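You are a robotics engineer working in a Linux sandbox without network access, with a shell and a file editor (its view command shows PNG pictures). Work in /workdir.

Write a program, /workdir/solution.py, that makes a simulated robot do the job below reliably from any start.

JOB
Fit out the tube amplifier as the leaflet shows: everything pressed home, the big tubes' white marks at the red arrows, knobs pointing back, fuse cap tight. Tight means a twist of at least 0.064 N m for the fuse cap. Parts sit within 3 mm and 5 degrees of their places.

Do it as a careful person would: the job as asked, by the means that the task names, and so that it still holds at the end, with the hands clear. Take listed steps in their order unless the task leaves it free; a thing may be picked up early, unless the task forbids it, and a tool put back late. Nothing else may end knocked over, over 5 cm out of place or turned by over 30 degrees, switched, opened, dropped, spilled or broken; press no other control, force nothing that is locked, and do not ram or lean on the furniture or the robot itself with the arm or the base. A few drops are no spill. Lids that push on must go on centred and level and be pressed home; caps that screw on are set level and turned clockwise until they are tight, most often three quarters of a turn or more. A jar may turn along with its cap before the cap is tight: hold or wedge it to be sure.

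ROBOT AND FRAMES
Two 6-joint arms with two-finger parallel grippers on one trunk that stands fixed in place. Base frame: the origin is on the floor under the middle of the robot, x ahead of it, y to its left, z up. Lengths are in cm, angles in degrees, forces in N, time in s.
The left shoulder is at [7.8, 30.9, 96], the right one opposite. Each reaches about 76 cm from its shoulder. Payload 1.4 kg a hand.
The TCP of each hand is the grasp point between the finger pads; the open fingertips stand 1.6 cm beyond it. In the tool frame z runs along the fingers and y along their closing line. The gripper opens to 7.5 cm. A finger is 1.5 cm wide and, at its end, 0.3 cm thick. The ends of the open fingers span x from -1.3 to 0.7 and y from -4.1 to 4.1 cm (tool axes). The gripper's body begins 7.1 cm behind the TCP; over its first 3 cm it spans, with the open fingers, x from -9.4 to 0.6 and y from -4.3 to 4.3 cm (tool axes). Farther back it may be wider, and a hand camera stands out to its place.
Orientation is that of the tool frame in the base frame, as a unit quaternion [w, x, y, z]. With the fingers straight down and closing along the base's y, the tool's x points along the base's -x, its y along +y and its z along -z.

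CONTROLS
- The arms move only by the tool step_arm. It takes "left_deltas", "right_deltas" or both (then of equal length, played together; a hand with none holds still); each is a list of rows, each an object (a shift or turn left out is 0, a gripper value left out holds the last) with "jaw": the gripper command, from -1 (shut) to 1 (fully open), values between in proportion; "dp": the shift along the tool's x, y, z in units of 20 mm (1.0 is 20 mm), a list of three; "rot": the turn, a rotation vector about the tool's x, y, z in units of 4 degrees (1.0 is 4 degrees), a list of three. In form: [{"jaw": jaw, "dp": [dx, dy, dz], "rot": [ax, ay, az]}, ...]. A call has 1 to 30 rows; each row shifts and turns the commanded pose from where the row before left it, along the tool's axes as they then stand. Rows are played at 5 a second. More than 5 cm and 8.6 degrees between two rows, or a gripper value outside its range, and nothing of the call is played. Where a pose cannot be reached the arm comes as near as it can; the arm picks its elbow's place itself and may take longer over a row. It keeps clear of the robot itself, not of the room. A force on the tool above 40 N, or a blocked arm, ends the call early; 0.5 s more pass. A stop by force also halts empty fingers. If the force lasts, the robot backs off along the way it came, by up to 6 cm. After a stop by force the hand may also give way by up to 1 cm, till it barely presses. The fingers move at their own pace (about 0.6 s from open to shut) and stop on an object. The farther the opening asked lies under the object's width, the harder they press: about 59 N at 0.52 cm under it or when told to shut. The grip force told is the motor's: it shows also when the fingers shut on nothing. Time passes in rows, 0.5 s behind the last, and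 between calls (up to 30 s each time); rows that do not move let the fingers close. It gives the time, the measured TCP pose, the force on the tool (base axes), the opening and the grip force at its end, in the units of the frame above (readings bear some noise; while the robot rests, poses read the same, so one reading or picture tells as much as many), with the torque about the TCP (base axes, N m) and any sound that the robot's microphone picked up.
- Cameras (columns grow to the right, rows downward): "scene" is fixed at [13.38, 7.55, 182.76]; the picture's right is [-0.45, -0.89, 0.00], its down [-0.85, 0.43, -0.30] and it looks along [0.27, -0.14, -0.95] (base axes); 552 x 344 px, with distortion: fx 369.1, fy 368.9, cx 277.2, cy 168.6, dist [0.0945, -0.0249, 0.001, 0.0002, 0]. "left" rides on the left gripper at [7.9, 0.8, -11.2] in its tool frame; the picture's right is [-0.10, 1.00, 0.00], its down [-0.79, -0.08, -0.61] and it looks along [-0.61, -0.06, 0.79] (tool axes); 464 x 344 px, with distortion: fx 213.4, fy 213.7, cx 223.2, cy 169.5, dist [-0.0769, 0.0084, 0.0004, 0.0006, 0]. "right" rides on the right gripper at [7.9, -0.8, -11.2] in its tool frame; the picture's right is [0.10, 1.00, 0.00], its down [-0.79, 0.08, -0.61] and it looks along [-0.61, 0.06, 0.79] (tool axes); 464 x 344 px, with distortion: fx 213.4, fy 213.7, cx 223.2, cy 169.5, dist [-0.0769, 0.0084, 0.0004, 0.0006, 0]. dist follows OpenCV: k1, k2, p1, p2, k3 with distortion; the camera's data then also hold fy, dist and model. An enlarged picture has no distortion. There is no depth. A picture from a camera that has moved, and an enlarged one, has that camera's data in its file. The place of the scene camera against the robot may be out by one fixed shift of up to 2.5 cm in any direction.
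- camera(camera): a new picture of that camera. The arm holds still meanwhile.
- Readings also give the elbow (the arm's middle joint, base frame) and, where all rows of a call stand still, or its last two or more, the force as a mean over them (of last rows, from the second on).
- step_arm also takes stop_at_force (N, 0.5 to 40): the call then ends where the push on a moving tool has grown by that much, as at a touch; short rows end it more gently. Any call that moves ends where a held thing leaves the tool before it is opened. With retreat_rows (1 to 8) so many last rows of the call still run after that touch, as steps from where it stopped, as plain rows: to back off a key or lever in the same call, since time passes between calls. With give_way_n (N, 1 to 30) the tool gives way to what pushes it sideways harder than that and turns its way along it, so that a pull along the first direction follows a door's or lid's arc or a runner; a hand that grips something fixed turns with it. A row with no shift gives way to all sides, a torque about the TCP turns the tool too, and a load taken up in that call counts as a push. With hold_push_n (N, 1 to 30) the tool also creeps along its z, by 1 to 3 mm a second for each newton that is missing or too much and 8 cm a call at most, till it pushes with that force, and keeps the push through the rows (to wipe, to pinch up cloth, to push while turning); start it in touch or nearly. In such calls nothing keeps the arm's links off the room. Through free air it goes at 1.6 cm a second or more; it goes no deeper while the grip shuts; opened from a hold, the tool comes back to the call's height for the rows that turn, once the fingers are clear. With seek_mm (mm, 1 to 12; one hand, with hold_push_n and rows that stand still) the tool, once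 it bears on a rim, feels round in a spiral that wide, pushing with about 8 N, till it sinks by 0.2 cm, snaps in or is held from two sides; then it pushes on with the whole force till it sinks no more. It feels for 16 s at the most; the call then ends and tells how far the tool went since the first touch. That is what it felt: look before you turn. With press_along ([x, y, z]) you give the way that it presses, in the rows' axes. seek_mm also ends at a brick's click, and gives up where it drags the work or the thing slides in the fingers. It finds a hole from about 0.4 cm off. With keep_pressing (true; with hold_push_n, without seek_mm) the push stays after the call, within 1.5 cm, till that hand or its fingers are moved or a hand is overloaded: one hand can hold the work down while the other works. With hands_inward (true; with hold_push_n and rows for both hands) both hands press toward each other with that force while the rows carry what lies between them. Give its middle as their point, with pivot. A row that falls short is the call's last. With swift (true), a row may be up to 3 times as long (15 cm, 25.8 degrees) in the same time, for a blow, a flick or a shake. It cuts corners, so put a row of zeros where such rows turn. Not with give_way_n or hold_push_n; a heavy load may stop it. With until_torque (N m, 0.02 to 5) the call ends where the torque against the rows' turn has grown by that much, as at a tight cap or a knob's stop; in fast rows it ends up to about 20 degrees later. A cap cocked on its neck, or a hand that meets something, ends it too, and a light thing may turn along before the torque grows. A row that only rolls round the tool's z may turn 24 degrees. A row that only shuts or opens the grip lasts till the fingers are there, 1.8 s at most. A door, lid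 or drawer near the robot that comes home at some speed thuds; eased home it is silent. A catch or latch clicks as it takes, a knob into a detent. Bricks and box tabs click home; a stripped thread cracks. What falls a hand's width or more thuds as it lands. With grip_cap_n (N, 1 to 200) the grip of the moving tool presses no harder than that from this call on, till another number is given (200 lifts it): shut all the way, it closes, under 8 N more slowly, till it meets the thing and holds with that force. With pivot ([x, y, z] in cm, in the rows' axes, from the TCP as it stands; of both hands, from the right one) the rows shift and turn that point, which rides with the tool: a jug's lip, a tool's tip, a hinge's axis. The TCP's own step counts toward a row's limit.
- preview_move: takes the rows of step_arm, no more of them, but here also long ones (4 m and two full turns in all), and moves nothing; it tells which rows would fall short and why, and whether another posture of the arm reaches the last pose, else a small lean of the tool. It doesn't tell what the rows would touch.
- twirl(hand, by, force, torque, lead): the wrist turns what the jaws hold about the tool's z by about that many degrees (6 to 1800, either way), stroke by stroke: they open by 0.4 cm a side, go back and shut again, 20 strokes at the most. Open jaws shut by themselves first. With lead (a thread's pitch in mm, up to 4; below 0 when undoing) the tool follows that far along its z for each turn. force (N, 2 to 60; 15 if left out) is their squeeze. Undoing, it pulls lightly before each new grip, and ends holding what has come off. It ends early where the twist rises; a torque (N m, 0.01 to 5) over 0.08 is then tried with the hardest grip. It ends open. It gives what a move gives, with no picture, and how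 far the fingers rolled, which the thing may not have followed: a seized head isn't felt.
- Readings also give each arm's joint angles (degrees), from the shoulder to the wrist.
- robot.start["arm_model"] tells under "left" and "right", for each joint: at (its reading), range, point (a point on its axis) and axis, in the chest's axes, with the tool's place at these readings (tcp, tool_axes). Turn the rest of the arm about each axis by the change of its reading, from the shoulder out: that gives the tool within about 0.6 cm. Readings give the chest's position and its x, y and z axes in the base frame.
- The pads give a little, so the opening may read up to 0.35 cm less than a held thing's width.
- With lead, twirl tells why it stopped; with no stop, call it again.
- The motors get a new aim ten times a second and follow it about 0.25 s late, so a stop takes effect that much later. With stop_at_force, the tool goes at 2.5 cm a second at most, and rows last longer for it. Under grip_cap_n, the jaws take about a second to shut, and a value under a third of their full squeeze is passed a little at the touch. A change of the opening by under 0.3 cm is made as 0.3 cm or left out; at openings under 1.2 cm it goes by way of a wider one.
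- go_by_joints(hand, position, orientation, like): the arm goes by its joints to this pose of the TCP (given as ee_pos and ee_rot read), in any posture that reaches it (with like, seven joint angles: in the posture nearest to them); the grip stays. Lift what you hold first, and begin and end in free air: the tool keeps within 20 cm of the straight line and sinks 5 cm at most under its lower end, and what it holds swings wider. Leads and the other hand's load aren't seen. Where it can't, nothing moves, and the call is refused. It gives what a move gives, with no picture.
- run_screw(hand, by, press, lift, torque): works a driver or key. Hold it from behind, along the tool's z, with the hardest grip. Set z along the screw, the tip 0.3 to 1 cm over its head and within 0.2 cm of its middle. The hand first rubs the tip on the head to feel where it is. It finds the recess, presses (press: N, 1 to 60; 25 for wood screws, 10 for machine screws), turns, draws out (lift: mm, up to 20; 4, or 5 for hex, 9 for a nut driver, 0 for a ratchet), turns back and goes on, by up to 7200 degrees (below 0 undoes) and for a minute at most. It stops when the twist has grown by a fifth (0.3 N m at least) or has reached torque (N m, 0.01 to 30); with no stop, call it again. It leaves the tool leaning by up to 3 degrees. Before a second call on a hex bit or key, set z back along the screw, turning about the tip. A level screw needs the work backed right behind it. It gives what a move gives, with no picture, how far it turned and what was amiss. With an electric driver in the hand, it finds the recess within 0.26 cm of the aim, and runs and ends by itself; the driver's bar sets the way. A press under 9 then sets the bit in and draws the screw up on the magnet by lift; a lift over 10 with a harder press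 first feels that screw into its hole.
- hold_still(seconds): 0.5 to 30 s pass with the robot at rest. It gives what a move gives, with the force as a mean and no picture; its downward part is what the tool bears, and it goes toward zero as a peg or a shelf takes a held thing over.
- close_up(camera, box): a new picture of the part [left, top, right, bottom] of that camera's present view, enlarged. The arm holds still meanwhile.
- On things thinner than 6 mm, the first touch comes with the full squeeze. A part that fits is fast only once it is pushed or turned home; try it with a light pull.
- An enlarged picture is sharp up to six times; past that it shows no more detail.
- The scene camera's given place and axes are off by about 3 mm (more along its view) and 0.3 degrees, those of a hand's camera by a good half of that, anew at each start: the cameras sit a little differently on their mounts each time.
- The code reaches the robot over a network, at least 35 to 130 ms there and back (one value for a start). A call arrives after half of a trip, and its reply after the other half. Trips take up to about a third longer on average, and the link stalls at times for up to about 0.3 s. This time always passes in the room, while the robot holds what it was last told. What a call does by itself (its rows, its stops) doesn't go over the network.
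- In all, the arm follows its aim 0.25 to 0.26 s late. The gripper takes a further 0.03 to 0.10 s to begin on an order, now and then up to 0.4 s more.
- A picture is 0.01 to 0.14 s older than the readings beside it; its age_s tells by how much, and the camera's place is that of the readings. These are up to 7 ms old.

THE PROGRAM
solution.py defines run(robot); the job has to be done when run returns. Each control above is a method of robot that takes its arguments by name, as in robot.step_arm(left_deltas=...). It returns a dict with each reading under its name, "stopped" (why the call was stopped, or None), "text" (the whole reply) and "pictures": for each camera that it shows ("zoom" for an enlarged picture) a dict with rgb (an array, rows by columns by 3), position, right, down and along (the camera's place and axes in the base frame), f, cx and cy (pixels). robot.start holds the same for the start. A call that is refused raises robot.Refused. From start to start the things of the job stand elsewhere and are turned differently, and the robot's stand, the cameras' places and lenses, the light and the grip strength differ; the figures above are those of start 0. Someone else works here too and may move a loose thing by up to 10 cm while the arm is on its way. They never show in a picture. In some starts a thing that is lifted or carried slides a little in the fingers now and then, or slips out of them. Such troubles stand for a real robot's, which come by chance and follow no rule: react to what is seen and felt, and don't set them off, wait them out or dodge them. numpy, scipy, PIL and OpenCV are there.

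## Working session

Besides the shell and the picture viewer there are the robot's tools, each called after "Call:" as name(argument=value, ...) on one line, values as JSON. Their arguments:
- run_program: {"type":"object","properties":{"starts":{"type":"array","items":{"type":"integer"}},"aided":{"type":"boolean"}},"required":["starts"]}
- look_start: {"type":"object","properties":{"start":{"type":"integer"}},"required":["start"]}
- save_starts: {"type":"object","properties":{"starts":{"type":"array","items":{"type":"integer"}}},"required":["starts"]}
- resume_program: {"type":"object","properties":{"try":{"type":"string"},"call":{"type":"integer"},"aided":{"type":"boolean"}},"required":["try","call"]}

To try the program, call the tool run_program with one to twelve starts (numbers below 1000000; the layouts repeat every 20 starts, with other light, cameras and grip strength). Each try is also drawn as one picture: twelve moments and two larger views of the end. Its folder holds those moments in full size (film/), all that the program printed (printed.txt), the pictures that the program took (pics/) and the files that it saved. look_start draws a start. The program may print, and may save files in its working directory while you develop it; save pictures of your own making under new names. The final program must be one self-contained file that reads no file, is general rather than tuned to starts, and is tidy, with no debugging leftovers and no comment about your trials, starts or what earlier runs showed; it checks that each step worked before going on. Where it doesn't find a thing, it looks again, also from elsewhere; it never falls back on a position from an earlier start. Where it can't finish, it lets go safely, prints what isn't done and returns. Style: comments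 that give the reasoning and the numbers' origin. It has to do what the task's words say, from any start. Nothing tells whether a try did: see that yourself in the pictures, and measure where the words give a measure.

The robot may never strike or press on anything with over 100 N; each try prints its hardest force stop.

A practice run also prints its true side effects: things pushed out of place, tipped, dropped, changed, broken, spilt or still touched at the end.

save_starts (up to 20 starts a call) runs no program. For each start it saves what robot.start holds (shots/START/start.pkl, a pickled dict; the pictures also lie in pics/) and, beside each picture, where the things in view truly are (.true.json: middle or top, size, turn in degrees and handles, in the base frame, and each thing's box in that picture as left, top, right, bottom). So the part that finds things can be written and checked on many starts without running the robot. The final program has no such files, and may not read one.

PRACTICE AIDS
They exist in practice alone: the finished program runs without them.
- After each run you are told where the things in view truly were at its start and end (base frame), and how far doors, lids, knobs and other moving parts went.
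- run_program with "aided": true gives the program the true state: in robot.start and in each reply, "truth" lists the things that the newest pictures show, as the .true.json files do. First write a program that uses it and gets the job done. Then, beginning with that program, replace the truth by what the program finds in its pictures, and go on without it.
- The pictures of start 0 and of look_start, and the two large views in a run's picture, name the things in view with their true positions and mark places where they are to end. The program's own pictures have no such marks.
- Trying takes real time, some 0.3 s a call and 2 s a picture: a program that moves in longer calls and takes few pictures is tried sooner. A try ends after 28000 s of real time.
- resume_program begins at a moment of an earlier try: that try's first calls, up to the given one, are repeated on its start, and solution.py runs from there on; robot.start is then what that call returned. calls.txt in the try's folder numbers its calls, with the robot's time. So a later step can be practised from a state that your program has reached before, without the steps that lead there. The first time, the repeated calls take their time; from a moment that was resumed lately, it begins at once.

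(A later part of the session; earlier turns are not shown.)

```bash
cd /workdir; cat src/e_parts.py src/f_plan.py
```

```text
# ------------------------------------------------------------------ the parts
# Every part is round. Its frame has the origin at its foot, z up its axis and x toward its white mark.

@dataclass(eq=False)
class Kind:
    """One kind of part. Shapes and colours were measured in enlarged pictures, the fits by touch."""
    name: str
    length: float
    radius: float
    rims: list              # radius, height, radius of the core that hides the rim's far side, weight
    walls: list             # radius, height from, to, weight
    probe: tuple            # radius and height of a ring of plain colour
    tint: tuple             # that colour over the mat's, as red/green, blue/green and green
    stand: str = None       # which stand has holes for it
    lift: float = 0.0       # how high that stand holds its foot
    mark: np.ndarray = None     # the white mark's corners, anticlockwise as seen


def big_tube(name, length, tint, stand):
    return Kind(name, length, 1.65,
                rims=[(1.634, 1.41, 9, 2), (1.65, 3.33, 9, 1), (1.49, 3.585, 9, 0.5), (0.795, 4.215, 9, 1),
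                      (1.275, 4.185, 0.9, 1), (1.275, length - 1.775, 9, 1)],
                walls=[(1.63, 1.6, 3.2, 2), (0.803, 4.4, length - 3.2, 0.7)],
                probe=(1.64, 2.3), tint=tint, stand=stand, lift=0.18,
                mark=np.array([(1.645, -0.33, 1.6), (1.645, 0.33, 1.6), (1.645, 0.33, 3.25), (1.645, -0.33, 3.25)]))


OUTPUT = big_tube("output tube", 10.2, (1.53, 0.54, 0.66), "output")
RECTIFIER = big_tube("rectifier tube", 8.0, (2.02, 0.39, 0.7), "rectifier")
BIG_TUBES = (OUTPUT, RECTIFIER)
DRIVER = Kind("driver tube", 5.4, 1.0,
              rims=[(0.54, 1.54, 9, 1), (0.86, 1.48, 0.62, 1), (0.84, 4.3, 9, 1), (0.97, 4.55, 9, 0.6),
                    (0.68, 5.2, 9, 1)],
              walls=[(0.547, 1.7, 3.6, 1)], probe=(0.55, 2.2), tint=(1.35, 0.74, 0.6), stand="driver", lift=0.5)
SHIELD = Kind("shield", 6.0, 1.29, rims=[(1.286, 6.0, 0, 1), (0.581, 6.0, 0, 1), (1.282, 0.0, 9, 0.7)],
              walls=[(1.284, 0.3, 5.8, 0.3)], probe=(0.93, 6.0), tint=(1.35, 0.67, 2.07))
FUSE = Kind("fuse", 3.2, 0.32,
            rims=[(0.316, 3.17, 0, 1), (0.315, 2.57, 9, 1), (0.315, 0.63, 9, 1), (0.315, 0.02, 9, 1)],
            walls=[(0.317, 0.05, 0.6, 1), (0.29, 0.75, 2.5, 1), (0.317, 2.65, 3.1, 1)],
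            probe=(0.3, 2.9), tint=(1.46, 0.59, 1.33), stand="fuse")
CAP = Kind("fuse cap", 2.4, 1.05, rims=[(1.021, 0.0, 9, 1), (0.933, 2.4, 0, 0.7)], walls=[(1.023, 0.1, 2.2, 1)],
           probe=(1.02, 1.2), tint=(4.1, 0.88, 0.28))
KNOB = Kind("knob", 2.0, 1.25, rims=[(1.24, 0.0, 9, 2), (1.246, 0.31, 1.1, 1), (0.925, 2.02, 0, 0.5)],
            walls=[(1.243, 0.03, 0.28, 2), (1.031, 0.5, 1.8, 0.5)], probe=(1.03, 1.1), tint=(1.2, 0.84, 0.41),
            mark=np.array([(0.12, -0.136, 2.04), (0.95, -0.136, 2.04), (0.95, 0.136, 2.04), (0.12, 0.136, 2.04)]))


class View:
    """What the camera can see from one place: its pose in the kit's frame, and what stands in its way."""

    def __init__(self, camera, posts, covered=None):
        self.camera, self.posts, self.covered = camera, posts, covered
        self.eye, self.inward = camera[:3, 3], inverse(camera)

    def sees(self, points):
        seen = apply(self.inward, points)
        clear = (seen[:, 2] > 3) & ~hidden(self.eye, points, self.posts)
        return clear if self.covered is None else clear & ~self.covered(seen)

    def colours(self, shot, points):
        """The colours at these points; NaN where one isn't in sight."""
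        pixels = shot.pixels(apply(self.inward, points))
        return np.where((self.sees(points) & shot.holds(pixels))[:, None], shot.sample(pixels), np.nan)


def part_edges(kind, eye, pitch=0.2, marked=False):
    """The edges that a part shows to an eye (given in the part's frame)."""
    distance = max(np.hypot(*eye[:2]), 2.0)
    pieces = []
    for radius, z, core, weight in kind.rims:
        rim = circle((0, 0, z), radius, int(max(2 * np.pi * radius / pitch, 10)), weight=weight)
        core = 9 if eye[2] < z + 1 else core
        pieces.append(rim[(rim.points[:, 0] > radius ** 2 / distance) | (np.abs(rim.points[:, 1]) > core)])
    for radius, low, high, weight in kind.walls:
        x = radius ** 2 / distance
        half = np.sqrt(radius ** 2 - x * x)
        pieces += [line((x, y, low), (x, y, high), pitch, weight=weight) for y in (-half, half)]
    edges = joined(pieces).placed(pose(turn([0, 0, np.arctan2(eye[1], eye[0])])))
    if marked and kind.mark is not None:
        sides = [line(a, b, 0.1, look=DARKER, weight=2) for a, b in zip(kind.mark, np.roll(kind.mark, -1, 0))]
        edges = joined([edges] + [side[faces(kind, side.points, eye, 70)] for side in sides if len(side) > 7])
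    return edges


def faces(kind, points, eye, degrees):
    """Which points on or by a mark face the eye: on a knob's top at all, on a tube's side to within so many degrees."""
    sight = unit(eye - points)
    if kind is KNOB:
        return sight[:, 2] > 0.06
    return (unit(points[:, :2]) * unit(sight[:, :2])).sum(1) > np.cos(np.radians(degrees))


def part_model(kind, part, view, marked=False):
    """The model for fit_edges whose six parameters move the part (given in the kit's frame)."""
    def model(x, chosen):
        T = moved(part, x)
        if chosen is None:
            chosen = part_edges(kind, apply(inverse(T), view.eye), 0.12 if kind is FUSE else 0.2, marked)
            chosen = chosen[view.sees(apply(T, chosen.points))]
        return chosen.placed(view.inward @ T), chosen
    return model


def in_sight(kind, part, view):
    """The share of a part's edges that nothing hides."""
    edges = part_edges(kind, apply(inverse(part), view.eye), 0.5)
    return np.average(view.sees(apply(part, edges.points)), weights=edges.weight)


def support(xy):
    """The height of what a part would stand on at these places: the mat, or the table 0.9 cm below it."""
    return np.where(within(xy, MAT, 0), MAT_Z + 0.1, MAT_Z - 0.8)


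def part_scores(shot, view, kinds, places):
    """For each kind and place (x, y), from 0 to 1: how well the picture shows such a part standing there."""
    smooth = cv2.GaussianBlur(shot.rgb, (0, 0), max(1.0, shot.f[0] / 330))
    smooth /= 25 + cv2.blur(smooth.mean(2), (7, 7))[..., None]
    gx, gy = (cv2.Sobel(smooth, -1, *order) * max(1.0, shot.f[0] / 330) / 8 for order in ((1, 0), (0, 1)))
    tensor = np.dstack([(a * b).mean(2) for a, b in ((gx, gx), (gx, gy), (gy, gy))])
    eye, scores = view.eye, []
    toward = unit(np.c_[eye[:2] - places, np.zeros(len(places))])
    axes = np.stack([toward, np.cross(UP, toward), np.broadcast_to(UP, toward.shape)], 1) @ view.camera[:3, :3]
    for kind in kinds:
        feet = np.c_[places, support(places) + kind.lift]
        edges = part_edges(kind, np.array([np.linalg.norm(eye[:2] - places.mean(0)) + 2, 0, eye[2] - MAT_Z]), 0.45)
        edges = edges[edges.points[:, 2] > (1.3 if kind is FUSE else -1)]       # the fuse's foot is in its block
        seen = np.float32(apply(view.inward, feet)[:, None] + edges.points @ axes)
        at = np.float32(shot.pixels(seen))
        tx, ty = np.moveaxis(unit(shot.pixels(seen + 0.02 * np.float32(edges.along @ axes)) - at), 2, 0)
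        xx, xy, yy = np.moveaxis(cv2.remap(tensor, at, None, cv2.INTER_LINEAR), 2, 0)
        across = np.sqrt(np.maximum(xx * ty * ty - 2 * xy * tx * ty + yy * tx * tx, 0))
        along = np.sqrt(np.maximum(xx + yy - across ** 2, 0))
        weight = edges.weight * (shot.holds(at) & ~view.covered(seen.reshape(-1, 3)).reshape(at.shape[:2]))
        fit = np.clip((across - 1.5 * along) / 0.025, 0, 1)
        scores.append((fit * weight).sum(1) / np.maximum(weight.sum(1), 0.8 * edges.weight.sum()))
    return np.array(scores)


def mat_colour(shot, view):
    """The mat's colour in this light, which serves as the white balance."""
    xs, ys = np.arange(MAT[0] + 0.6, MAT[1]), np.arange(MAT[2] + 0.6, MAT[3])
    grid = np.stack(np.meshgrid(xs, ys, [MAT_Z]), -1).reshape(-1, 3)
    colours = view.colours(shot, grid[~within(grid, CHASSIS, 1)])
    return np.nanmedian(colours, 0) + 4 if np.isfinite(colours).any() else np.array([58.0, 64.0, 76.0])


def off_colour(kind, part, shot, view, mat):
    """How far a part's colour is from its kind's, in units of what light and shade do to it."""
    angle = np.arctan2(*(view.eye - part[:3, 3])[1::-1]) + np.radians(np.linspace(-65, 65, 14))
    ring = np.stack([kind.probe[0] * np.cos(angle), kind.probe[0] * np.sin(angle), kind.probe[1] + 0 * angle], 1)
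    colours = view.colours(shot, part[:3, 3] + ring)
    if np.isfinite(colours[:, 0]).sum() < 5:
        return 2.0
    red, green, blue = (np.nanmedian(colours, 0) + 4) / mat
    return np.linalg.norm(np.log(np.array([red / green, blue / green, green]) / kind.tint) / [0.13, 0.15, 0.4])


def candidates(shot, view, kinds):
    """(score, kind, pose) wherever the picture may show one of these kinds standing beside the chassis."""
    xs, ys = np.arange(MAT[0] - 10, MAT[1] + 5, 0.2), np.arange(MAT[2] - 10, MAT[3] + 10, 0.2)
    places = np.stack(np.meshgrid(xs, ys, indexing="ij"), -1)
    seen = apply(view.inward, np.dstack([places, np.full(places.shape[:2], MAT_Z + 2)]))
    near = shot.holds(shot.pixels(seen), -10) & (seen[..., 2] > 6) & (seen[..., 2] < 42) & ~within(places, CHASSIS, 0.8)
    if not near.any():
        return []
    found = []
    for kind, scores in zip(kinds, part_scores(shot, view, kinds, places[near])):
        grid = np.zeros(near.shape, np.float32)
        grid[near] = scores
        peaks = (grid > 0.42) & (grid == cv2.dilate(grid, np.ones((9, 9))))
        found += [(score, kind, pose(None, (*xy, support(xy) + kind.lift)))
                  for score, xy in zip(grid[peaks], places[peaks])]
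    return found


def strange_ground(shot, view):
    """A 2.5 mm grid over table, mat, stands and chassis, and for each of its points whether it shows its surface's
    colour (-1), another (1), or can't be seen (0)."""
    xs, ys = np.arange(MAT[0] - 12, MAT[1] + 5, 0.25), np.arange(MAT[2] - 26, MAT[3] + 26, 0.25)
    grid = np.stack(np.meshgrid(xs, ys, [0.0], indexing="ij"), -1)[:, :, 0]
    grid[..., 2] = support(grid)
    for box in BOXES:
        grid[within(grid, box, 0), 2] = box[5]
    colours = np.log(np.array([view.colours(shot, row) for row in grid]) + 4)
    # Blue mat and wood differ from the grey parts by 0.3 or more in red over blue; shade counts for little.
    tones = np.dstack([(colours[..., 0] - colours[..., 2]) / 0.3, colours[..., 1] / 1.1])
    strange = np.zeros(grid.shape[:2], np.float32)
    for z in np.unique(grid[..., 2]):
        on = cv2.erode(np.uint8((grid[..., 2] == z) & np.isfinite(tones[..., 0])), np.ones((3, 3))) > 0
        if on.any():
            strange[on] = np.clip(4 * np.linalg.norm(tones[on] - np.median(tones[on], 0), axis=1) - 2.4, -1, 1)
    return grid, strange


def fallen_candidates(shot, view, kind):
    """(middle, yaw of the axis) for the three bars of strange colour that look most like such a part lying."""
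    grid, strange = strange_ground(shot, view)
    offsets = np.stack(np.meshgrid(*[np.arange(-7, 7.1, 0.25)] * 2, [0.0], indexing="ij"), -1)[:, :, 0]
    yaws, scores = np.arange(0, 180, 10), []
    for yaw in yaws:
        along, across, _ = np.moveaxis(np.abs(offsets @ turn_z(yaw)), 2, 0)
        out = np.maximum(along - kind.length / 2, across - 0.9 * kind.radius)
        bar, border = np.float32(out < 0), np.float32((out > 0.4) & (out < 1.2))
        scores.append(cv2.filter2D(strange, -1, bar / bar.sum() - 0.6 * border / border.sum()))
    score, found = np.max(scores, 0), []
    for _ in range(3):
        peak = np.unravel_index(score.argmax(), score.shape)
        if score[peak] < 0.45:
            break
        sight = grid[peak] - view.eye       # the ground is seen past the part, whose axis lies higher
        found.append((grid[peak] + sight * kind.radius / sight[2], yaws[np.argmax([each[peak] for each in scores])]))
        score[np.linalg.norm(grid - grid[peak], axis=2) < 2.5] = 0
    return found


def fallen_search(kind, T, view):
    """How widely a lying part is looked for: most along the line of sight and its axis, and in its slope."""
    axis, sight = T[:3, 2], unit(T[:3, 3] - view.eye)
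    search = spreads(0.2, 0.2, 0.1, 0.1)
    search[:3, :3] += 0.6 ** 2 * (np.outer(sight, sight) + np.outer(axis, axis))
    for about, degrees in ((np.cross(UP, axis), 7), (UP, 5)):
        swing = np.radians(degrees) * np.r_[np.cross(about, -axis * kind.length / 2), about]
        search += np.outer(swing, swing)
    return search


def fallen_pose(kind, middle, yaw, shot, view):
    """(share of all its edges that are found, pose) for a part lying about here: either way round, level or with
    an end up on a stand."""
    found = []
    for R in (hand_rotation(yaw + end, tilt) for end in (0, 180) for tilt in (74, 90, 106)):
        T = pose(R, middle - kind.length / 2 * R[:, 2])
        fit = locate_edges([shot], part_model(kind, T, view), np.zeros(6), fallen_search(kind, T, view), 45)
        T = moved(T, fit.x)
        found.append((fit.hits / len(part_edges(kind, apply(inverse(T), view.eye))), T))
    return max(found, key=lambda entry: entry[0])


def find_mark(kind, part, shot, view):
    """The turn (degrees) that brings a part's mark to where the picture shows a white bar on dark, or None."""
    a, b, _, d = kind.mark
    along, across = sorted([b - a, d - a], key=np.linalg.norm, reverse=True)
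    bar = kind.mark.mean(0) + np.outer(np.linspace(-0.3, 0.3, 5), along)
    if kind is KNOB:
        flanks = [bar + side * across for side in (-1.1, 1.1)]
    else:
        flanks = [bar @ turn_z(side) for side in (-21, 21)]
    patch = np.vstack([bar - 0.2 * across, bar + 0.2 * across, *flanks])
    turns = np.arange(-180, 180, 2)
    poses = [part @ pose(turn_z(degrees)) for degrees in turns]
    white = view.colours(shot, np.vstack([apply(T, patch) for T in poses])).min(1).reshape(len(turns), 4, -1) + 10
    for shown, T in zip(white, poses):      # close to a tube's outline, the far flank is mixed with what lies behind
        eye = apply(inverse(T), view.eye)
        shown[~np.r_[faces(kind, patch[:10], eye, 77), faces(kind, patch[10:], eye, 68)].reshape(4, -1)] = np.nan
    flank = (np.maximum if kind is KNOB else np.fmax)(white[:, 2], white[:, 3])
    contrast = np.nan_to_num(np.log(white[:, :2].min(1) / flank))
    contrast = np.sort(contrast, 1)[:, 1:].mean(1)
    best = turns[contrast.argmax()]
    if contrast.max() < (0.35 if kind is KNOB else 0.65):       # glints on a tube reach 0.45, its mark mostly 1.2
        return None
    near = (np.abs(wrap(turns - best)) < 20) & (contrast > contrast.max() / 2)
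    return best + wrap(turns[near] - best).mean()


# ------------------------------------------------------------------ room for the hand

@lru_cache
def hand_points(opening):
    """Points over the fingers, the gripper's body, the wrist and the camera, in the tool frame."""
    points = []
    for z in np.arange(1.6, -7.2, -0.55):
        back = np.interp(-z, [-1.6, 0, 2.8, 3.9, 4.6], [-0.4, -1.8, -4.6, -6.6, -9.3])
        thickness = np.interp(-z, [-1.6, 0, 3, 7.1], [0.35, 0.75, 1.8, 3.2])
        points += [(x, side * (opening / 2 + y), z)
                   for x in np.linspace(back, 0.7, int(2 - back)) for y in (0, thickness) for side in (-1, 1)]

    def block(x, y, z):
        ticks = [np.linspace(a, b, int((b - a) / 1.1) + 2) for a, b in (x, y, z)]
        grid = np.stack(np.meshgrid(*ticks), -1).reshape(-1, 3)
        return grid[((grid == grid.min(0)) | (grid == grid.max(0))).any(1)]

    return np.vstack([points,
                      block((-9.4, 0.7), (-4.4, 4.4), (-10.1, -7.1)), block((-8.5, 0.0), (-3.6, 3.6), (-24, -10.1)),
                      block((6.8, 10.0), (-2.4, 2.4), (-13.8, -10.6)), block((0.0, 7.0), (-1.5, 1.5), (-15.0, -12.5))])


def clearance(points, posts):
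    """The least distance from these points (kit's frame) to the mat, the kit's boxes and the posts."""
    least = points[:, 2].min() - MAT_Z
    for box in BOXES + [LEAFLET]:
        out = np.maximum(np.array(box[0::2]) - points, points - np.array(box[1::2]))
        least = min(least, (np.linalg.norm(np.maximum(out, 0), axis=1) + np.minimum(out.max(1), 0)).min())
    for x, y, radius, z0, z1 in FIXED_POSTS + posts:
        out = np.stack([np.hypot(points[:, 0] - x, points[:, 1] - y) - radius, points[:, 2] - z1], 1)
        least = min(least, (np.linalg.norm(np.maximum(out, 0), axis=1) + np.minimum(out.max(1), 0)).min())
    return least


def route(arm, goal, posts, load=()):
    """Poses that take the hand, with the points of its load, up, across and down to goal; None if there are none."""
    start = arm.tool()
    body = np.vstack([hand_points(arm.opening), np.reshape(load, (-1, 3))])
    ends = min(2.0, clearance(apply(start, body), posts), clearance(apply(goal, body), posts))

    def raised(T, height):
        """A pose over T; where the arm is too short for that, the fingers point farther forward."""
        for lean in (0, 7, 14, 21):
            via = lifted(T, max(0, height - T[2, 3])) @ pose(turn([0, -np.radians(lean), 0]))
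            if arm.ease(via) > 12:
                return via
        return T

    def free(a, b):
        qa, qb = (arm.q if T is start else arm.motors(T, np.zeros(6), arm.chain.rest) for T in (a, b))
        count = int(np.linalg.norm(a[:3, 3] - b[:3, 3]) / 1.5 + np.degrees(np.abs(qa - qb).max()) / 8) + 2
        return min(clearance(apply(arm.calibration.tool(qa + (qb - qa) * t, np.zeros(6)), body), posts)
                   for t in np.linspace(0, 1, count))

    heights = sorted(((a, b) for a in range(0, 25, 4) for b in range(0, 25, 4)), key=sum)
    tried, best = set(), (-np.inf, None)
    for a, b in heights:
        key = (max(a, start[2, 3]), max(b, goal[2, 3]))
        if key in tried:
            continue
        tried.add(key)
        over_start, over_goal = raised(start, a), raised(goal, b)
        room = free(over_start, over_goal)
        if room > best[0] and min(free(start, over_start), free(over_goal, goal)) > ends - 0.4:
            vias = [via for via, end in ((over_start, start), (over_goal, goal)) if via[2, 3] > end[2, 3]]
            best = room, vias + [goal]
            if room > 2.5:
                break
    return best[1] if best[0] > 0.8 else None
```

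```bash
cd /workdir; cat src/d_arm.py
```

```text
# ------------------------------------------------------------------ the arm

FULL_OPENING = 7.5
# One finger in the tool frame, as x, thickness outward from its inner face, z (measured in side views).
FINGER = np.array([(0.7, 0, 1.6), (-0.4, 0, 1.6), (0.7, 0.35, 1.6), (-0.4, 0.35, 1.6), (0.7, 0, -6.0), (0.7, 3.2, -6.0),
                   (-6.5, 0, -3.8), (-6.5, 2.6, -3.8), (-9.3, 0, -6.0), (-9.3, 3.2, -6.0)])
# Per joint, from the shoulder out: how far friction leaves it behind its command (measured on slow moves).
FRICTION = np.radians([0.2, 0.8, 0.3, 0.15, 0.25, 0.2])
SHAKE = np.radians([0.3, 0.9, 0.45, 0.45, 0.45, 0.4])            # a swing of one row that just stirs each joint
STIFFNESS = np.array([80.0, 80.0, 80.0, 10.0, 10.0, 10.0])       # N m a radian, from torque against lag in a push
# Boxes for twofold enlargements that are clear of the gripper.
MIDDLE, CORNERS = [116, 40, 348, 212], [[0, 0, 232, 172], [232, 0, 464, 172]]


class Trouble(Exception):
    """A step didn't go as meant; the job looks again and carries on from what it then finds."""


def hand_rotation(yaw, tilt):
    """Closing line level; yaw (degrees) is where the hand faces, tilt how far the fingers rise toward there."""
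    return turn_z(yaw) @ turn([0, -np.radians(tilt), 0]) @ np.diag([-1.0, 1.0, -1.0])


class Chain:
    """The arm's six joints, from robot.start["arm_model"]."""

    def __init__(self, model, chest):
        self.joints = [i for i, (low, high) in enumerate(model["range"]) if high > low]
        self.rest = np.radians(model["at"])[self.joints]
        self.limits = np.radians(model["range"])[self.joints]
        self.points = apply(chest, model["point"])[self.joints]
        self.axes = unit(np.array(model["axis"])[self.joints] @ chest[:3, :3].T)
        self.tool = chest @ pose(Rotation.from_matrix(np.array(model["tool_axes"]).T).as_matrix(), model["tcp"])

    def walk(self, q):
        """The tool's pose, and each joint's point and axis."""
        T, points, axes = np.eye(4), np.empty((6, 3)), np.empty((6, 3))
        for i in range(6):
            points[i], axes[i] = apply(T, self.points[i]), T[:3, :3] @ self.axes[i]
            R = turn(self.axes[i] * (q[i] - self.rest[i]))
            T = T @ pose(R, self.points[i] - R @ self.points[i])
        return T @ self.tool, points, axes

    def pose(self, q):
        return self.walk(q)[0]

    def jacobian(self, q):
        T, points, axes = self.walk(q)
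        return np.vstack([np.cross(axes, T[:3, 3] - points).T, axes.T])

    def solve(self, T, q):
        """Joint angles near q that reach T, or None."""
        scale = np.array([1, 1, 1, 20, 20, 20.0])
        for _ in range(40):
            miss = gap(T, self.pose(q)) * scale
            if np.linalg.norm(miss) < 1e-3:
                return q
            J = self.jacobian(q) * scale[:, None]
            step = np.linalg.solve(J.T @ J + 0.05 * np.eye(6), J.T @ miss)
            q = np.clip(q + step * min(1, 0.35 / np.abs(step).max()), *self.limits.T)
        return None

    def room(self, q):
        """Degrees left to the nearest joint limit."""
        return np.degrees(np.minimum(q - self.limits[:, 0], self.limits[:, 1] - q).min())

    def leverage(self, q):
        """Gravity's lever on each joint, about 1 for a level forearm; the masses are rough guesses."""
        T, points, axes = self.walk(q)
        hand = 0.6 * points[5] + 0.4 * T[:3, 3]
        masses = np.array([hand, 0.25 * points[2] + 0.35 * points[3] + 0.4 * hand, 0.45 * points[3] + 0.55 * hand,
                           hand, hand, hand])
        return (axes * np.cross(masses - points, -UP)).sum(1) / 30


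class Calibration:
    """A Kalman filter from the motors' angles to where hand and camera truly are against the kit.

    The links stand off their motors by a fixed angle, a sag under gravity and the gears' play; what these do
    not explain is slack, which is forgotten as the joint travels. Every look at the kit updates all of it, and
    also how far the mat has slipped under the chassis (x, y and turn), as the presses make the chassis creep.
    """
    OFFSET, SAG, PLAY, SLACK, KIT, MOUNT, SLIP = (slice(6 * i, 6 * i + 6) for i in range(7))
    SLACK_SIZE = np.radians([0.15, 0.12, 0.12, 0.12, 0.1, 0.1])

    def __init__(self, chain, mount):
        self.chain, self.mount = chain, mount
        self.kit = np.eye(4)        # until the kit is placed, poses are in the base frame
        self.x = np.zeros(39)
        self.x[self.SAG] = np.radians([0, 0.4, 0.8, 0.8, 0, 0])
        self.x[self.PLAY] = np.radians([0.15, 0, 0, 0, 0.08, 0.07])
        self.P = np.diag(np.r_[np.radians([1.0, 2.2, 2.2, 2.2, 1.5, 1.5]), np.radians([0.01, 0.8, 1.0, 1.0, 1.0, 0.1]),
                               np.radians([0.07, 0.05, 0.07, 0.04, 0.04, 0.03]), self.SLACK_SIZE,
                               np.zeros(6), 0.15, 0.15, 0.15, np.radians([0.2] * 3), 0.02, 0.02, np.radians(0.02)] ** 2)

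    def place(self, kit, across, up, twist):
        """Takes the kit to stand level at this pose, with spreads of cm sideways and upward and of degrees of turn."""
        self.kit = pose(turn_z(yaw_of(kit)), kit[:3, 3])
        self.P[self.KIT, self.KIT] = spreads(across, up, 0.03, twist)

    def play(self):
        return self.x[self.PLAY]

    def links(self, q, way, x):
        return q + x[self.OFFSET] + x[self.SAG] * self.chain.leverage(q) - x[self.PLAY] * way + x[self.SLACK]

    def tool(self, q, way, x=None):
        x = self.x if x is None else x
        return inverse(moved(self.kit, x[self.KIT])) @ self.chain.pose(self.links(q, way, x))

    def camera_mount(self, x=None):
        return moved(self.mount, (self.x if x is None else x)[self.MOUNT])

    def camera(self, q, way, x=None):
        return self.tool(q, way, x) @ self.camera_mount(x)

    def motors(self, tool, way, q):
        """Motor angles near q that put the tool at this pose in the kit's frame, or None."""
        links = self.chain.solve(moved(self.kit, self.x[self.KIT]) @ tool, q)
        if links is None:
            return None
        q = links
        for _ in range(3):
            q = q + links - self.links(q, way, self.x)
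        return q

    def travelled(self, angles):
        keep = np.ones_like(self.x)
        keep[self.SLACK] = np.exp(-np.abs(angles) / 0.25 - 0.05)
        self.x *= keep
        self.P *= np.outer(keep, keep)
        self.P[self.SLACK, self.SLACK] += np.diag((1 - keep[self.SLACK] ** 2) * self.SLACK_SIZE ** 2)

    def nudged(self):
        """Allows for the chassis having crept by some tenths of a millimetre, while the mat stayed."""
        creep = np.zeros((len(self.x), 3))
        creep[self.KIT][:2, :2], creep[self.KIT][5, 2], creep[self.SLIP] = self.kit[:2, :2], 1, -np.eye(3)
        self.P += creep @ np.diag([0.04, 0.03, np.radians(0.05)]) ** 2 @ creep.T

    def expect(self, q, way):
        """The camera's expected pose; how that and the slip depend on the state, and their covariance."""
        camera, units = self.camera(q, way), np.eye(len(self.x))
        H = np.stack([gap(self.camera(q, way, self.x + 1e-5 * e), camera) / 1e-5 for e in units], 1)
        H = np.vstack([H, units[self.SLIP]])
        return camera, H, H @ self.P @ H.T

    def learn(self, H, step, information):
        """Takes in a fit that had this filter's covariance as its prior."""
        S = H @ self.P @ H.T
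        gain = self.P @ H.T @ np.linalg.inv(S)
        self.x += gain @ step
        self.P -= gain @ (S - np.linalg.inv(information)) @ gain.T
        self.P = (self.P + self.P.T) / 2


class Arm:
    """One arm with its camera. Poses are the true ones, in the kit's frame, unless they are called commands."""

    def __init__(self, robot, side):
        self.robot, self.side = robot, side
        self.outward = 1 if side == "left" else -1
        start = robot.start
        chest = pose(np.array(start["chest axes"], float).T, start["chest position"])
        self.chain = Chain(start["arm_model"][side], chest)
        self.q, self.way, self.calibration = self.chain.rest, np.zeros(6), None
        self.random = np.random.default_rng(0)
        self.sounds = ""                # what the microphone has picked up since this was last cleared
        self.holding = 0.0              # the width of what is between the fingers
        self.read(start)
        self.command = self.reading
        view = Shot(start["pictures"][side])
        self.lens, self.size = (view.f, view.centre), view.size
        self.calibration = Calibration(self.chain, inverse(self.reading) @ view.told)

    def read(self, reply):
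        self.reply = reply
        w, x, y, z = reply[self.side + "_ee_rot"]
        self.reading = pose(Rotation.from_quat([x, y, z, w]).as_matrix(), reply[self.side + "_ee_pos"])
        self.opening = reply[self.side + "_gripper_width"]
        self.force = np.array(reply[self.side + "_wrist_force"])
        self.moment = np.array(reply[self.side + "_moment"])
        # Angles (to 0.045 degrees) and pose (to 0.02 cm and 0.07 degrees) are rounded apart, so both count.
        told = np.radians(reply[self.side + "_joint angles"])[self.chain.joints]
        scale = np.radians(0.045) / np.r_[[0.02] * 3, np.radians([0.07] * 3)]
        J = self.chain.jacobian(told) * scale[:, None]
        q = told + np.linalg.solve(J.T @ J + np.eye(6), J.T @ (gap(self.reading, self.chain.pose(told)) * scale))
        self.way = np.clip(self.way + (q - self.q) / np.radians(0.15), -1, 1)
        if self.calibration:
            self.calibration.travelled(q - self.q)
        self.q = q

    def tool(self):
        return self.calibration.tool(self.q, self.way)

    def camera(self):
        return self.calibration.camera(self.q, self.way)

    def facing(self):
        """The hand's yaw, as hand_rotation takes it."""
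        x, y = self.tool()[:2, 1]
        return np.degrees(np.arctan2(-x, y))

    def motors(self, tool, way=None, near=None):
        q = self.calibration.motors(tool, self.way if way is None else way, self.q if near is None else near)
        if q is None:
            raise Trouble("a pose is out of reach")
        return q

    def ease(self, tool):
        """How freely the arm stands at a pose: degrees to the nearest joint limit (stretched counts as one), or -1."""
        q = self.calibration.motors(tool, np.zeros(6), self.chain.rest)
        return -1.0 if q is None else self.chain.room(q)

    # -- moving

    def send(self, commands, opening=None, **options):
        """Plays commanded poses, a row to each; gives why the robot stopped early, or None."""
        poses, last = [], self.command
        for T in commands:
            step = gap(T, last)
            count = int(max(np.linalg.norm(step[:3]) / 4.9, np.degrees(np.linalg.norm(step[3:])) / 8.5)) + 1
            poses += [moved(last, step * (i + 1) / count) for i in range(count)]
            last = T
        for first in range(0, len(poses), 30):
            rows, last = [], self.command
            for T in poses[first:first + 30]:
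                step = inverse(last) @ T
                rows.append({"dp": (step[:3, 3] / 2).tolist(),
                             "rot": (np.degrees(turn_vector(step[:3, :3])) / 4).tolist()})
                last = T
            if opening is not None:
                rows[0]["jaw"] = float(np.clip(2 * opening / FULL_OPENING - 1, -1, 1))
            self.read(self.robot.step_arm(**{self.side + "_deltas": rows}, **options))
            self.command = last
            self.sounds += str(self.reply.get("heard", ""))
            fell_short = any("out of reach" in key for key in self.reply)
            if self.reply["stopped"] or fell_short:
                self.command = self.reading         # the robot has given up the command
            if self.opening < self.holding / 2:
                self.holding = 0.0
                raise Trouble("the part has slipped out of the fingers")
            if self.reply["stopped"] or fell_short:
                return self.reply["stopped"] or "out of reach"
        return None

    def move(self, commands, opening=None):
        """Plays commands through free air, where any stop means trouble."""
        stopped = self.send(commands, opening)
        if stopped:
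            raise Trouble(f"a move was stopped ({stopped})")

    def commanded_angles(self):
        q = self.chain.solve(self.command, self.q)
        return self.q if q is None else q

    def ramp(self, q0, q1, pace):
        """Commands along the joints' straight way, easing in and out; pace is the mean cm to a row."""
        marks = [self.chain.pose(q0 + (q1 - q0) * t) for t in np.linspace(0, 1, 7)]
        steps = np.array([gap(a, b) for a, b in zip(marks, marks[1:])])
        length, angle = np.linalg.norm(steps[:, :3], axis=1).max() * 6, np.linalg.norm(steps[:, 3:], axis=1).max() * 6
        count = int(np.ceil(max(length / pace, np.degrees(angle) / 5.3, 1)))      # peak 1.57 times the mean, under 8.6
        return [self.chain.pose(q0 + (q1 - q0) * (1 - np.cos(np.pi * i / count)) / 2) for i in range(1, count + 1)]

    def recall(self, way, gain):
        """The robot never tells its command, and that wanders. At rest in free air it lies just the friction ahead
        of joints that last turned these ways; a small difference from that is noise in part, a large one is not."""
        believed = self.commanded_angles()
        difference = self.q + way * FRICTION - believed
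        lost = (np.abs(difference) > FRICTION + np.radians(1.2)).any()
        self.command = self.chain.pose(believed + (1 if lost else gain) * difference)

    def travel(self, tools, pace=3.0, opening=None):
        """A free move by the joints' straight way from pose to pose; good to about half a centimetre."""
        commands, command, q = [], self.commanded_angles(), self.q
        for tool in tools:
            before, q = q, self.motors(tool, near=q)
            way = np.clip((q - before) / np.radians(0.5), -1, 1)
            commands += self.ramp(command, q + way * FRICTION, pace)
            command = q + way * FRICTION
        self.move(commands + commands[-1:], opening)
        self.recall(way, 0.4)

    def follow(self, path, count):
        """Commands along path(0...1), easing in and out, with the friction made up for from the first row on."""
        commands, q = [], self.q
        way, ahead = np.zeros(6), self.commanded_angles() - self.q
        for i in range(1, count + 1):
            before, q = q, self.motors(path((1 - np.cos(np.pi * i / count)) / 2), near=q)
            way = np.clip(way + (q - before) / np.radians(0.15), -1, 1)
            ahead = ahead + np.abs(way) * (np.sign(way) * FRICTION - ahead)
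            play = self.calibration.play() * np.abs(way) * (np.sign(way) - self.way)
            commands.append(self.chain.pose(q + ahead + play))
        return commands + commands[-1:]

    def line(self, tool, pace=1.0, degrees=5.0):
        start = self.tool()
        step = gap(tool, start)
        count = int(max(np.linalg.norm(step[:3]) / pace, np.degrees(np.linalg.norm(step[3:])) / degrees)) + 2
        return self.follow(lambda t: moved(start, step * t), count)

    def glide(self, tool, pace=1.0):
        self.move(self.line(tool, pace))

    def rise(self, height, pace=0.7):
        """Lifts the hand straight up, by less where that would take a joint to its limit."""
        for step in np.arange(height, 0.4, -0.5):
            if self.ease(lifted(self.tool(), step)) > 4:
                self.glide(lifted(self.tool(), step), pace)
                return self.recall(self.way, 0.3)

    def grip(self, opening, force=None):
        """Opens or shuts the fingers; under a limit to their force they take a second longer."""
        self.holding = 0.0
        self.send([self.command] * (7 if force else 2), opening, grip_cap_n=force or 200)

    def shake(self, aims, strengths):
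        """Commands that swing about these joint angles, one way and the other in turn."""
        signs = self.random.choice([-1, 1], 6)
        return [self.chain.pose(aim + signs * SHAKE * strength * (-1) ** i)
                for i, (aim, strength) in enumerate(zip(aims, strengths))]

    def settle(self, tool, gain=0.6, rows=12):
        """Comes to rest at a pose nearby, to about 0.6 mm: a dying shake works the joints free of their friction."""
        q = self.motors(tool, np.zeros(6))
        self.move(self.shake([q] * (rows + 1), np.r_[np.linspace(1.9, 0.5, rows), 0]))
        self.way = np.zeros(6)
        self.recall(self.way, gain)

    def land(self, tool, point, drop=0.2, beyond=0.5):
        """Sets one of the tool's points down where it is at this pose, to about 1 mm.

        The arm settles just above; then the shoulder alone lowers it, while friction holds the other joints.
        """
        J = self.chain.jacobian(self.q)[:, 1]
        sweep = self.calibration.kit[:3, :3].T @ (J[:3] + np.cross(J[3:], self.reading[:3, :3] @ point))
        q = self.motors(pose(None, drop * sweep / sweep[2]) @ tool, np.zeros(6))
        down = -np.eye(6)[1] * np.sign(sweep[2]) * (FRICTION[1] + (drop + beyond) / abs(sweep[2]))
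        aims = [q] * 13 + [q + down * t for t in (0.5, 0.75, 1)]
        self.move(self.shake(aims, np.r_[np.linspace(1.9, 0.5, 12), np.zeros(4)]))
        self.way = np.eye(6)[1] * np.sign(down)

    def strain(self, force, point):
        """What to add to the joints' commands for the tool to push with a force (kit's axes) at one of its points.

        The joints are springs of unlike strength, so a plain shift of the command would also push sideways.
        """
        force = self.calibration.kit[:3, :3] @ force
        lever = self.reading[:3, :3] @ point
        bend = self.chain.jacobian(self.q).T @ np.r_[force / 100, np.cross(lever, force) / 100] / STIFFNESS
        return bend * min(1, 0.125 / np.abs(bend).max())       # with friction on top, the robot calls 0.17 blocked

    def aim(self, angles, rows=3):
        """Takes the command to these joint angles evenly."""
        start = self.commanded_angles()
        return self.send([self.chain.pose(start + (angles - start) * min(i / rows, 1)) for i in range(1, rows + 2)])

    def relax(self):
        """Takes the load off: the command comes back to where the joints stand."""
        self.aim(self.q, 4)

    def bear_down(self, forces):
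        """Pushes harder than plain rows may, with one force after another until a snap is heard; then lets up.

        The robot's command creeps down by an amount that it doesn't tell; about 6 N to a centimetre, by the
        force that is left. The way back is therefore no part of the command as it is known here.
        """
        for force in forces:
            stopped = self.send([self.command] * 8, hold_push_n=force, press_along=(-self.tool()[2, :3]).tolist())
            if stopped or "snap" in self.sounds:
                break
        self.relax()
        for _ in range(5):
            if abs(self.force[2]) < 2.5:
                break
            known = self.command
            self.send([lifted(known, np.clip(self.force[2] / 7, -1, 2))] * 3)
            self.command = known

    # -- looking

    def covered(self, seen):
        """Which points, in the camera's frame, lie behind the gripper in the picture."""
        xy = seen[:, :2] / np.maximum(seen[:, 2:], 0.5)
        covered = xy[:, 1] > 0.3                      # the gripper's body
        for side in (-1, 1):
            finger = (FINGER + [0, self.opening / 2, 0]) * [1, side, 1]
            corners = apply(inverse(self.calibration.camera_mount()), finger)
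            hull = cv2.convexHull(np.float32(corners[:, :2] / corners[:, 2:]), clockwise=False)[:, 0]
            along = unit(np.roll(hull, -1, 0) - hull)
            offset = xy[:, None] - hull
            covered |= (along[:, 0] * offset[..., 1] - along[:, 1] * offset[..., 0] > -0.02).all(1)
        return covered

    def picture(self, box=None):
        if box is None:
            return Shot(self.robot.camera(camera=self.side)["pictures"][self.side])
        return Shot(self.robot.close_up(camera=self.side, box=[int(round(v)) for v in box])["pictures"]["zoom"])

    def pictures(self):
        """The whole view and its middle, taken at rest: after a long move the soft arm may still be sinking."""
        for _ in range(3):
            shots = [self.picture(), self.picture(MIDDLE)]
            expected = self.reading @ self.calibration.mount
            if all(np.linalg.norm((shot.told - expected)[:3, 3]) < 0.22 for shot in shots):      # 0.1 cm is usual
                break
            self.send([self.command] * 2)
        return shots

    def close_up(self, points, least=78):
        """An enlarged picture that holds these points; 78 px of the view is the sixfold limit of sharpness."""
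        seen = apply(inverse(self.camera()), points)
        pixels = seen[:, :2] / np.maximum(seen[:, 2:], 1) * self.lens[0] + self.lens[1]
        low, high = pixels.min(0), pixels.max(0)
        half = self.size * min(1, max(((high - low + 8) / self.size).max(), least / self.size[0])) / 2
        middle = np.clip((low + high) / 2, half, self.size - half)
        return self.picture([*(middle - half), *(middle + half)])

    def mirrored(self, place, yaw, tilt):
        """A pose that is given for the left hand, for this one."""
        return pose(hand_rotation(yaw * self.outward, tilt), np.multiply(place, (1, self.outward, 1)))

    def find_kit(self):
        """Finds the kit with the hand's own camera, from about the height that the hands start at."""
        for place, yaw in (((36, 28, 104), -25), ((41, 17, 104), -10), ((30, 17, 102), -15), ((34, 42, 101), -35)):
            self.travel([self.mirrored(place, yaw, 30)], opening=FULL_OPENING)
            shots = self.pictures()
            found = find_kit(shots[0], 3, self.covered)
            if found is not None:
                self.calibration.place(self.camera() @ inverse(found), 2.0, 2.0, 3)
                camera, H, covariance = self.calibration.expect(self.q, self.way)
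                guess, model = np.r_[gap(found, camera), 0, 0, 0], kit_model(camera, [], self.covered)
                fit = fit_edges(shots, model, guess, np.zeros(9), np.linalg.inv(covariance), (5, 3))
                return self.calibration.learn(H, fit.x, fit.information)
        raise Trouble("the amplifier isn't to be seen")

    def locate(self, shots, posts, landmarks):
        """Finds the camera against the kit in these pictures, and learns from it. False if the kit wasn't found."""
        camera, H, covariance = self.calibration.expect(self.q, self.way)
        model = kit_model(camera, posts, self.covered, self.calibration.x[Calibration.SLIP], landmarks)
        precision, zero = np.linalg.inv(covariance), np.zeros(9)
        unsure = np.sqrt(covariance.diagonal()[3:6].max()) > np.radians(0.7)
        fit = None
        if not unsure:
            rough = fit_edges(shots[:1], model, zero, zero, precision, (6, 4))
            fit = fit_edges(shots, model, rough.x, zero, precision, (5, 3))
        if unsure or fit.share < 0.7:
            wide = locate_edges(shots, model, zero, covariance * (1 if unsure else 9), 45)
            wide = fit_edges(shots, model, wide.x, zero, precision, (3,))
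            fit = wide if unsure or wide.share > fit.share else fit
        if fit.hits < 25 or fit.share < (0.5 if fit.hits > 60 else 0.8):
            return False
        self.calibration.learn(H, fit.x, fit.information)
        return True
```

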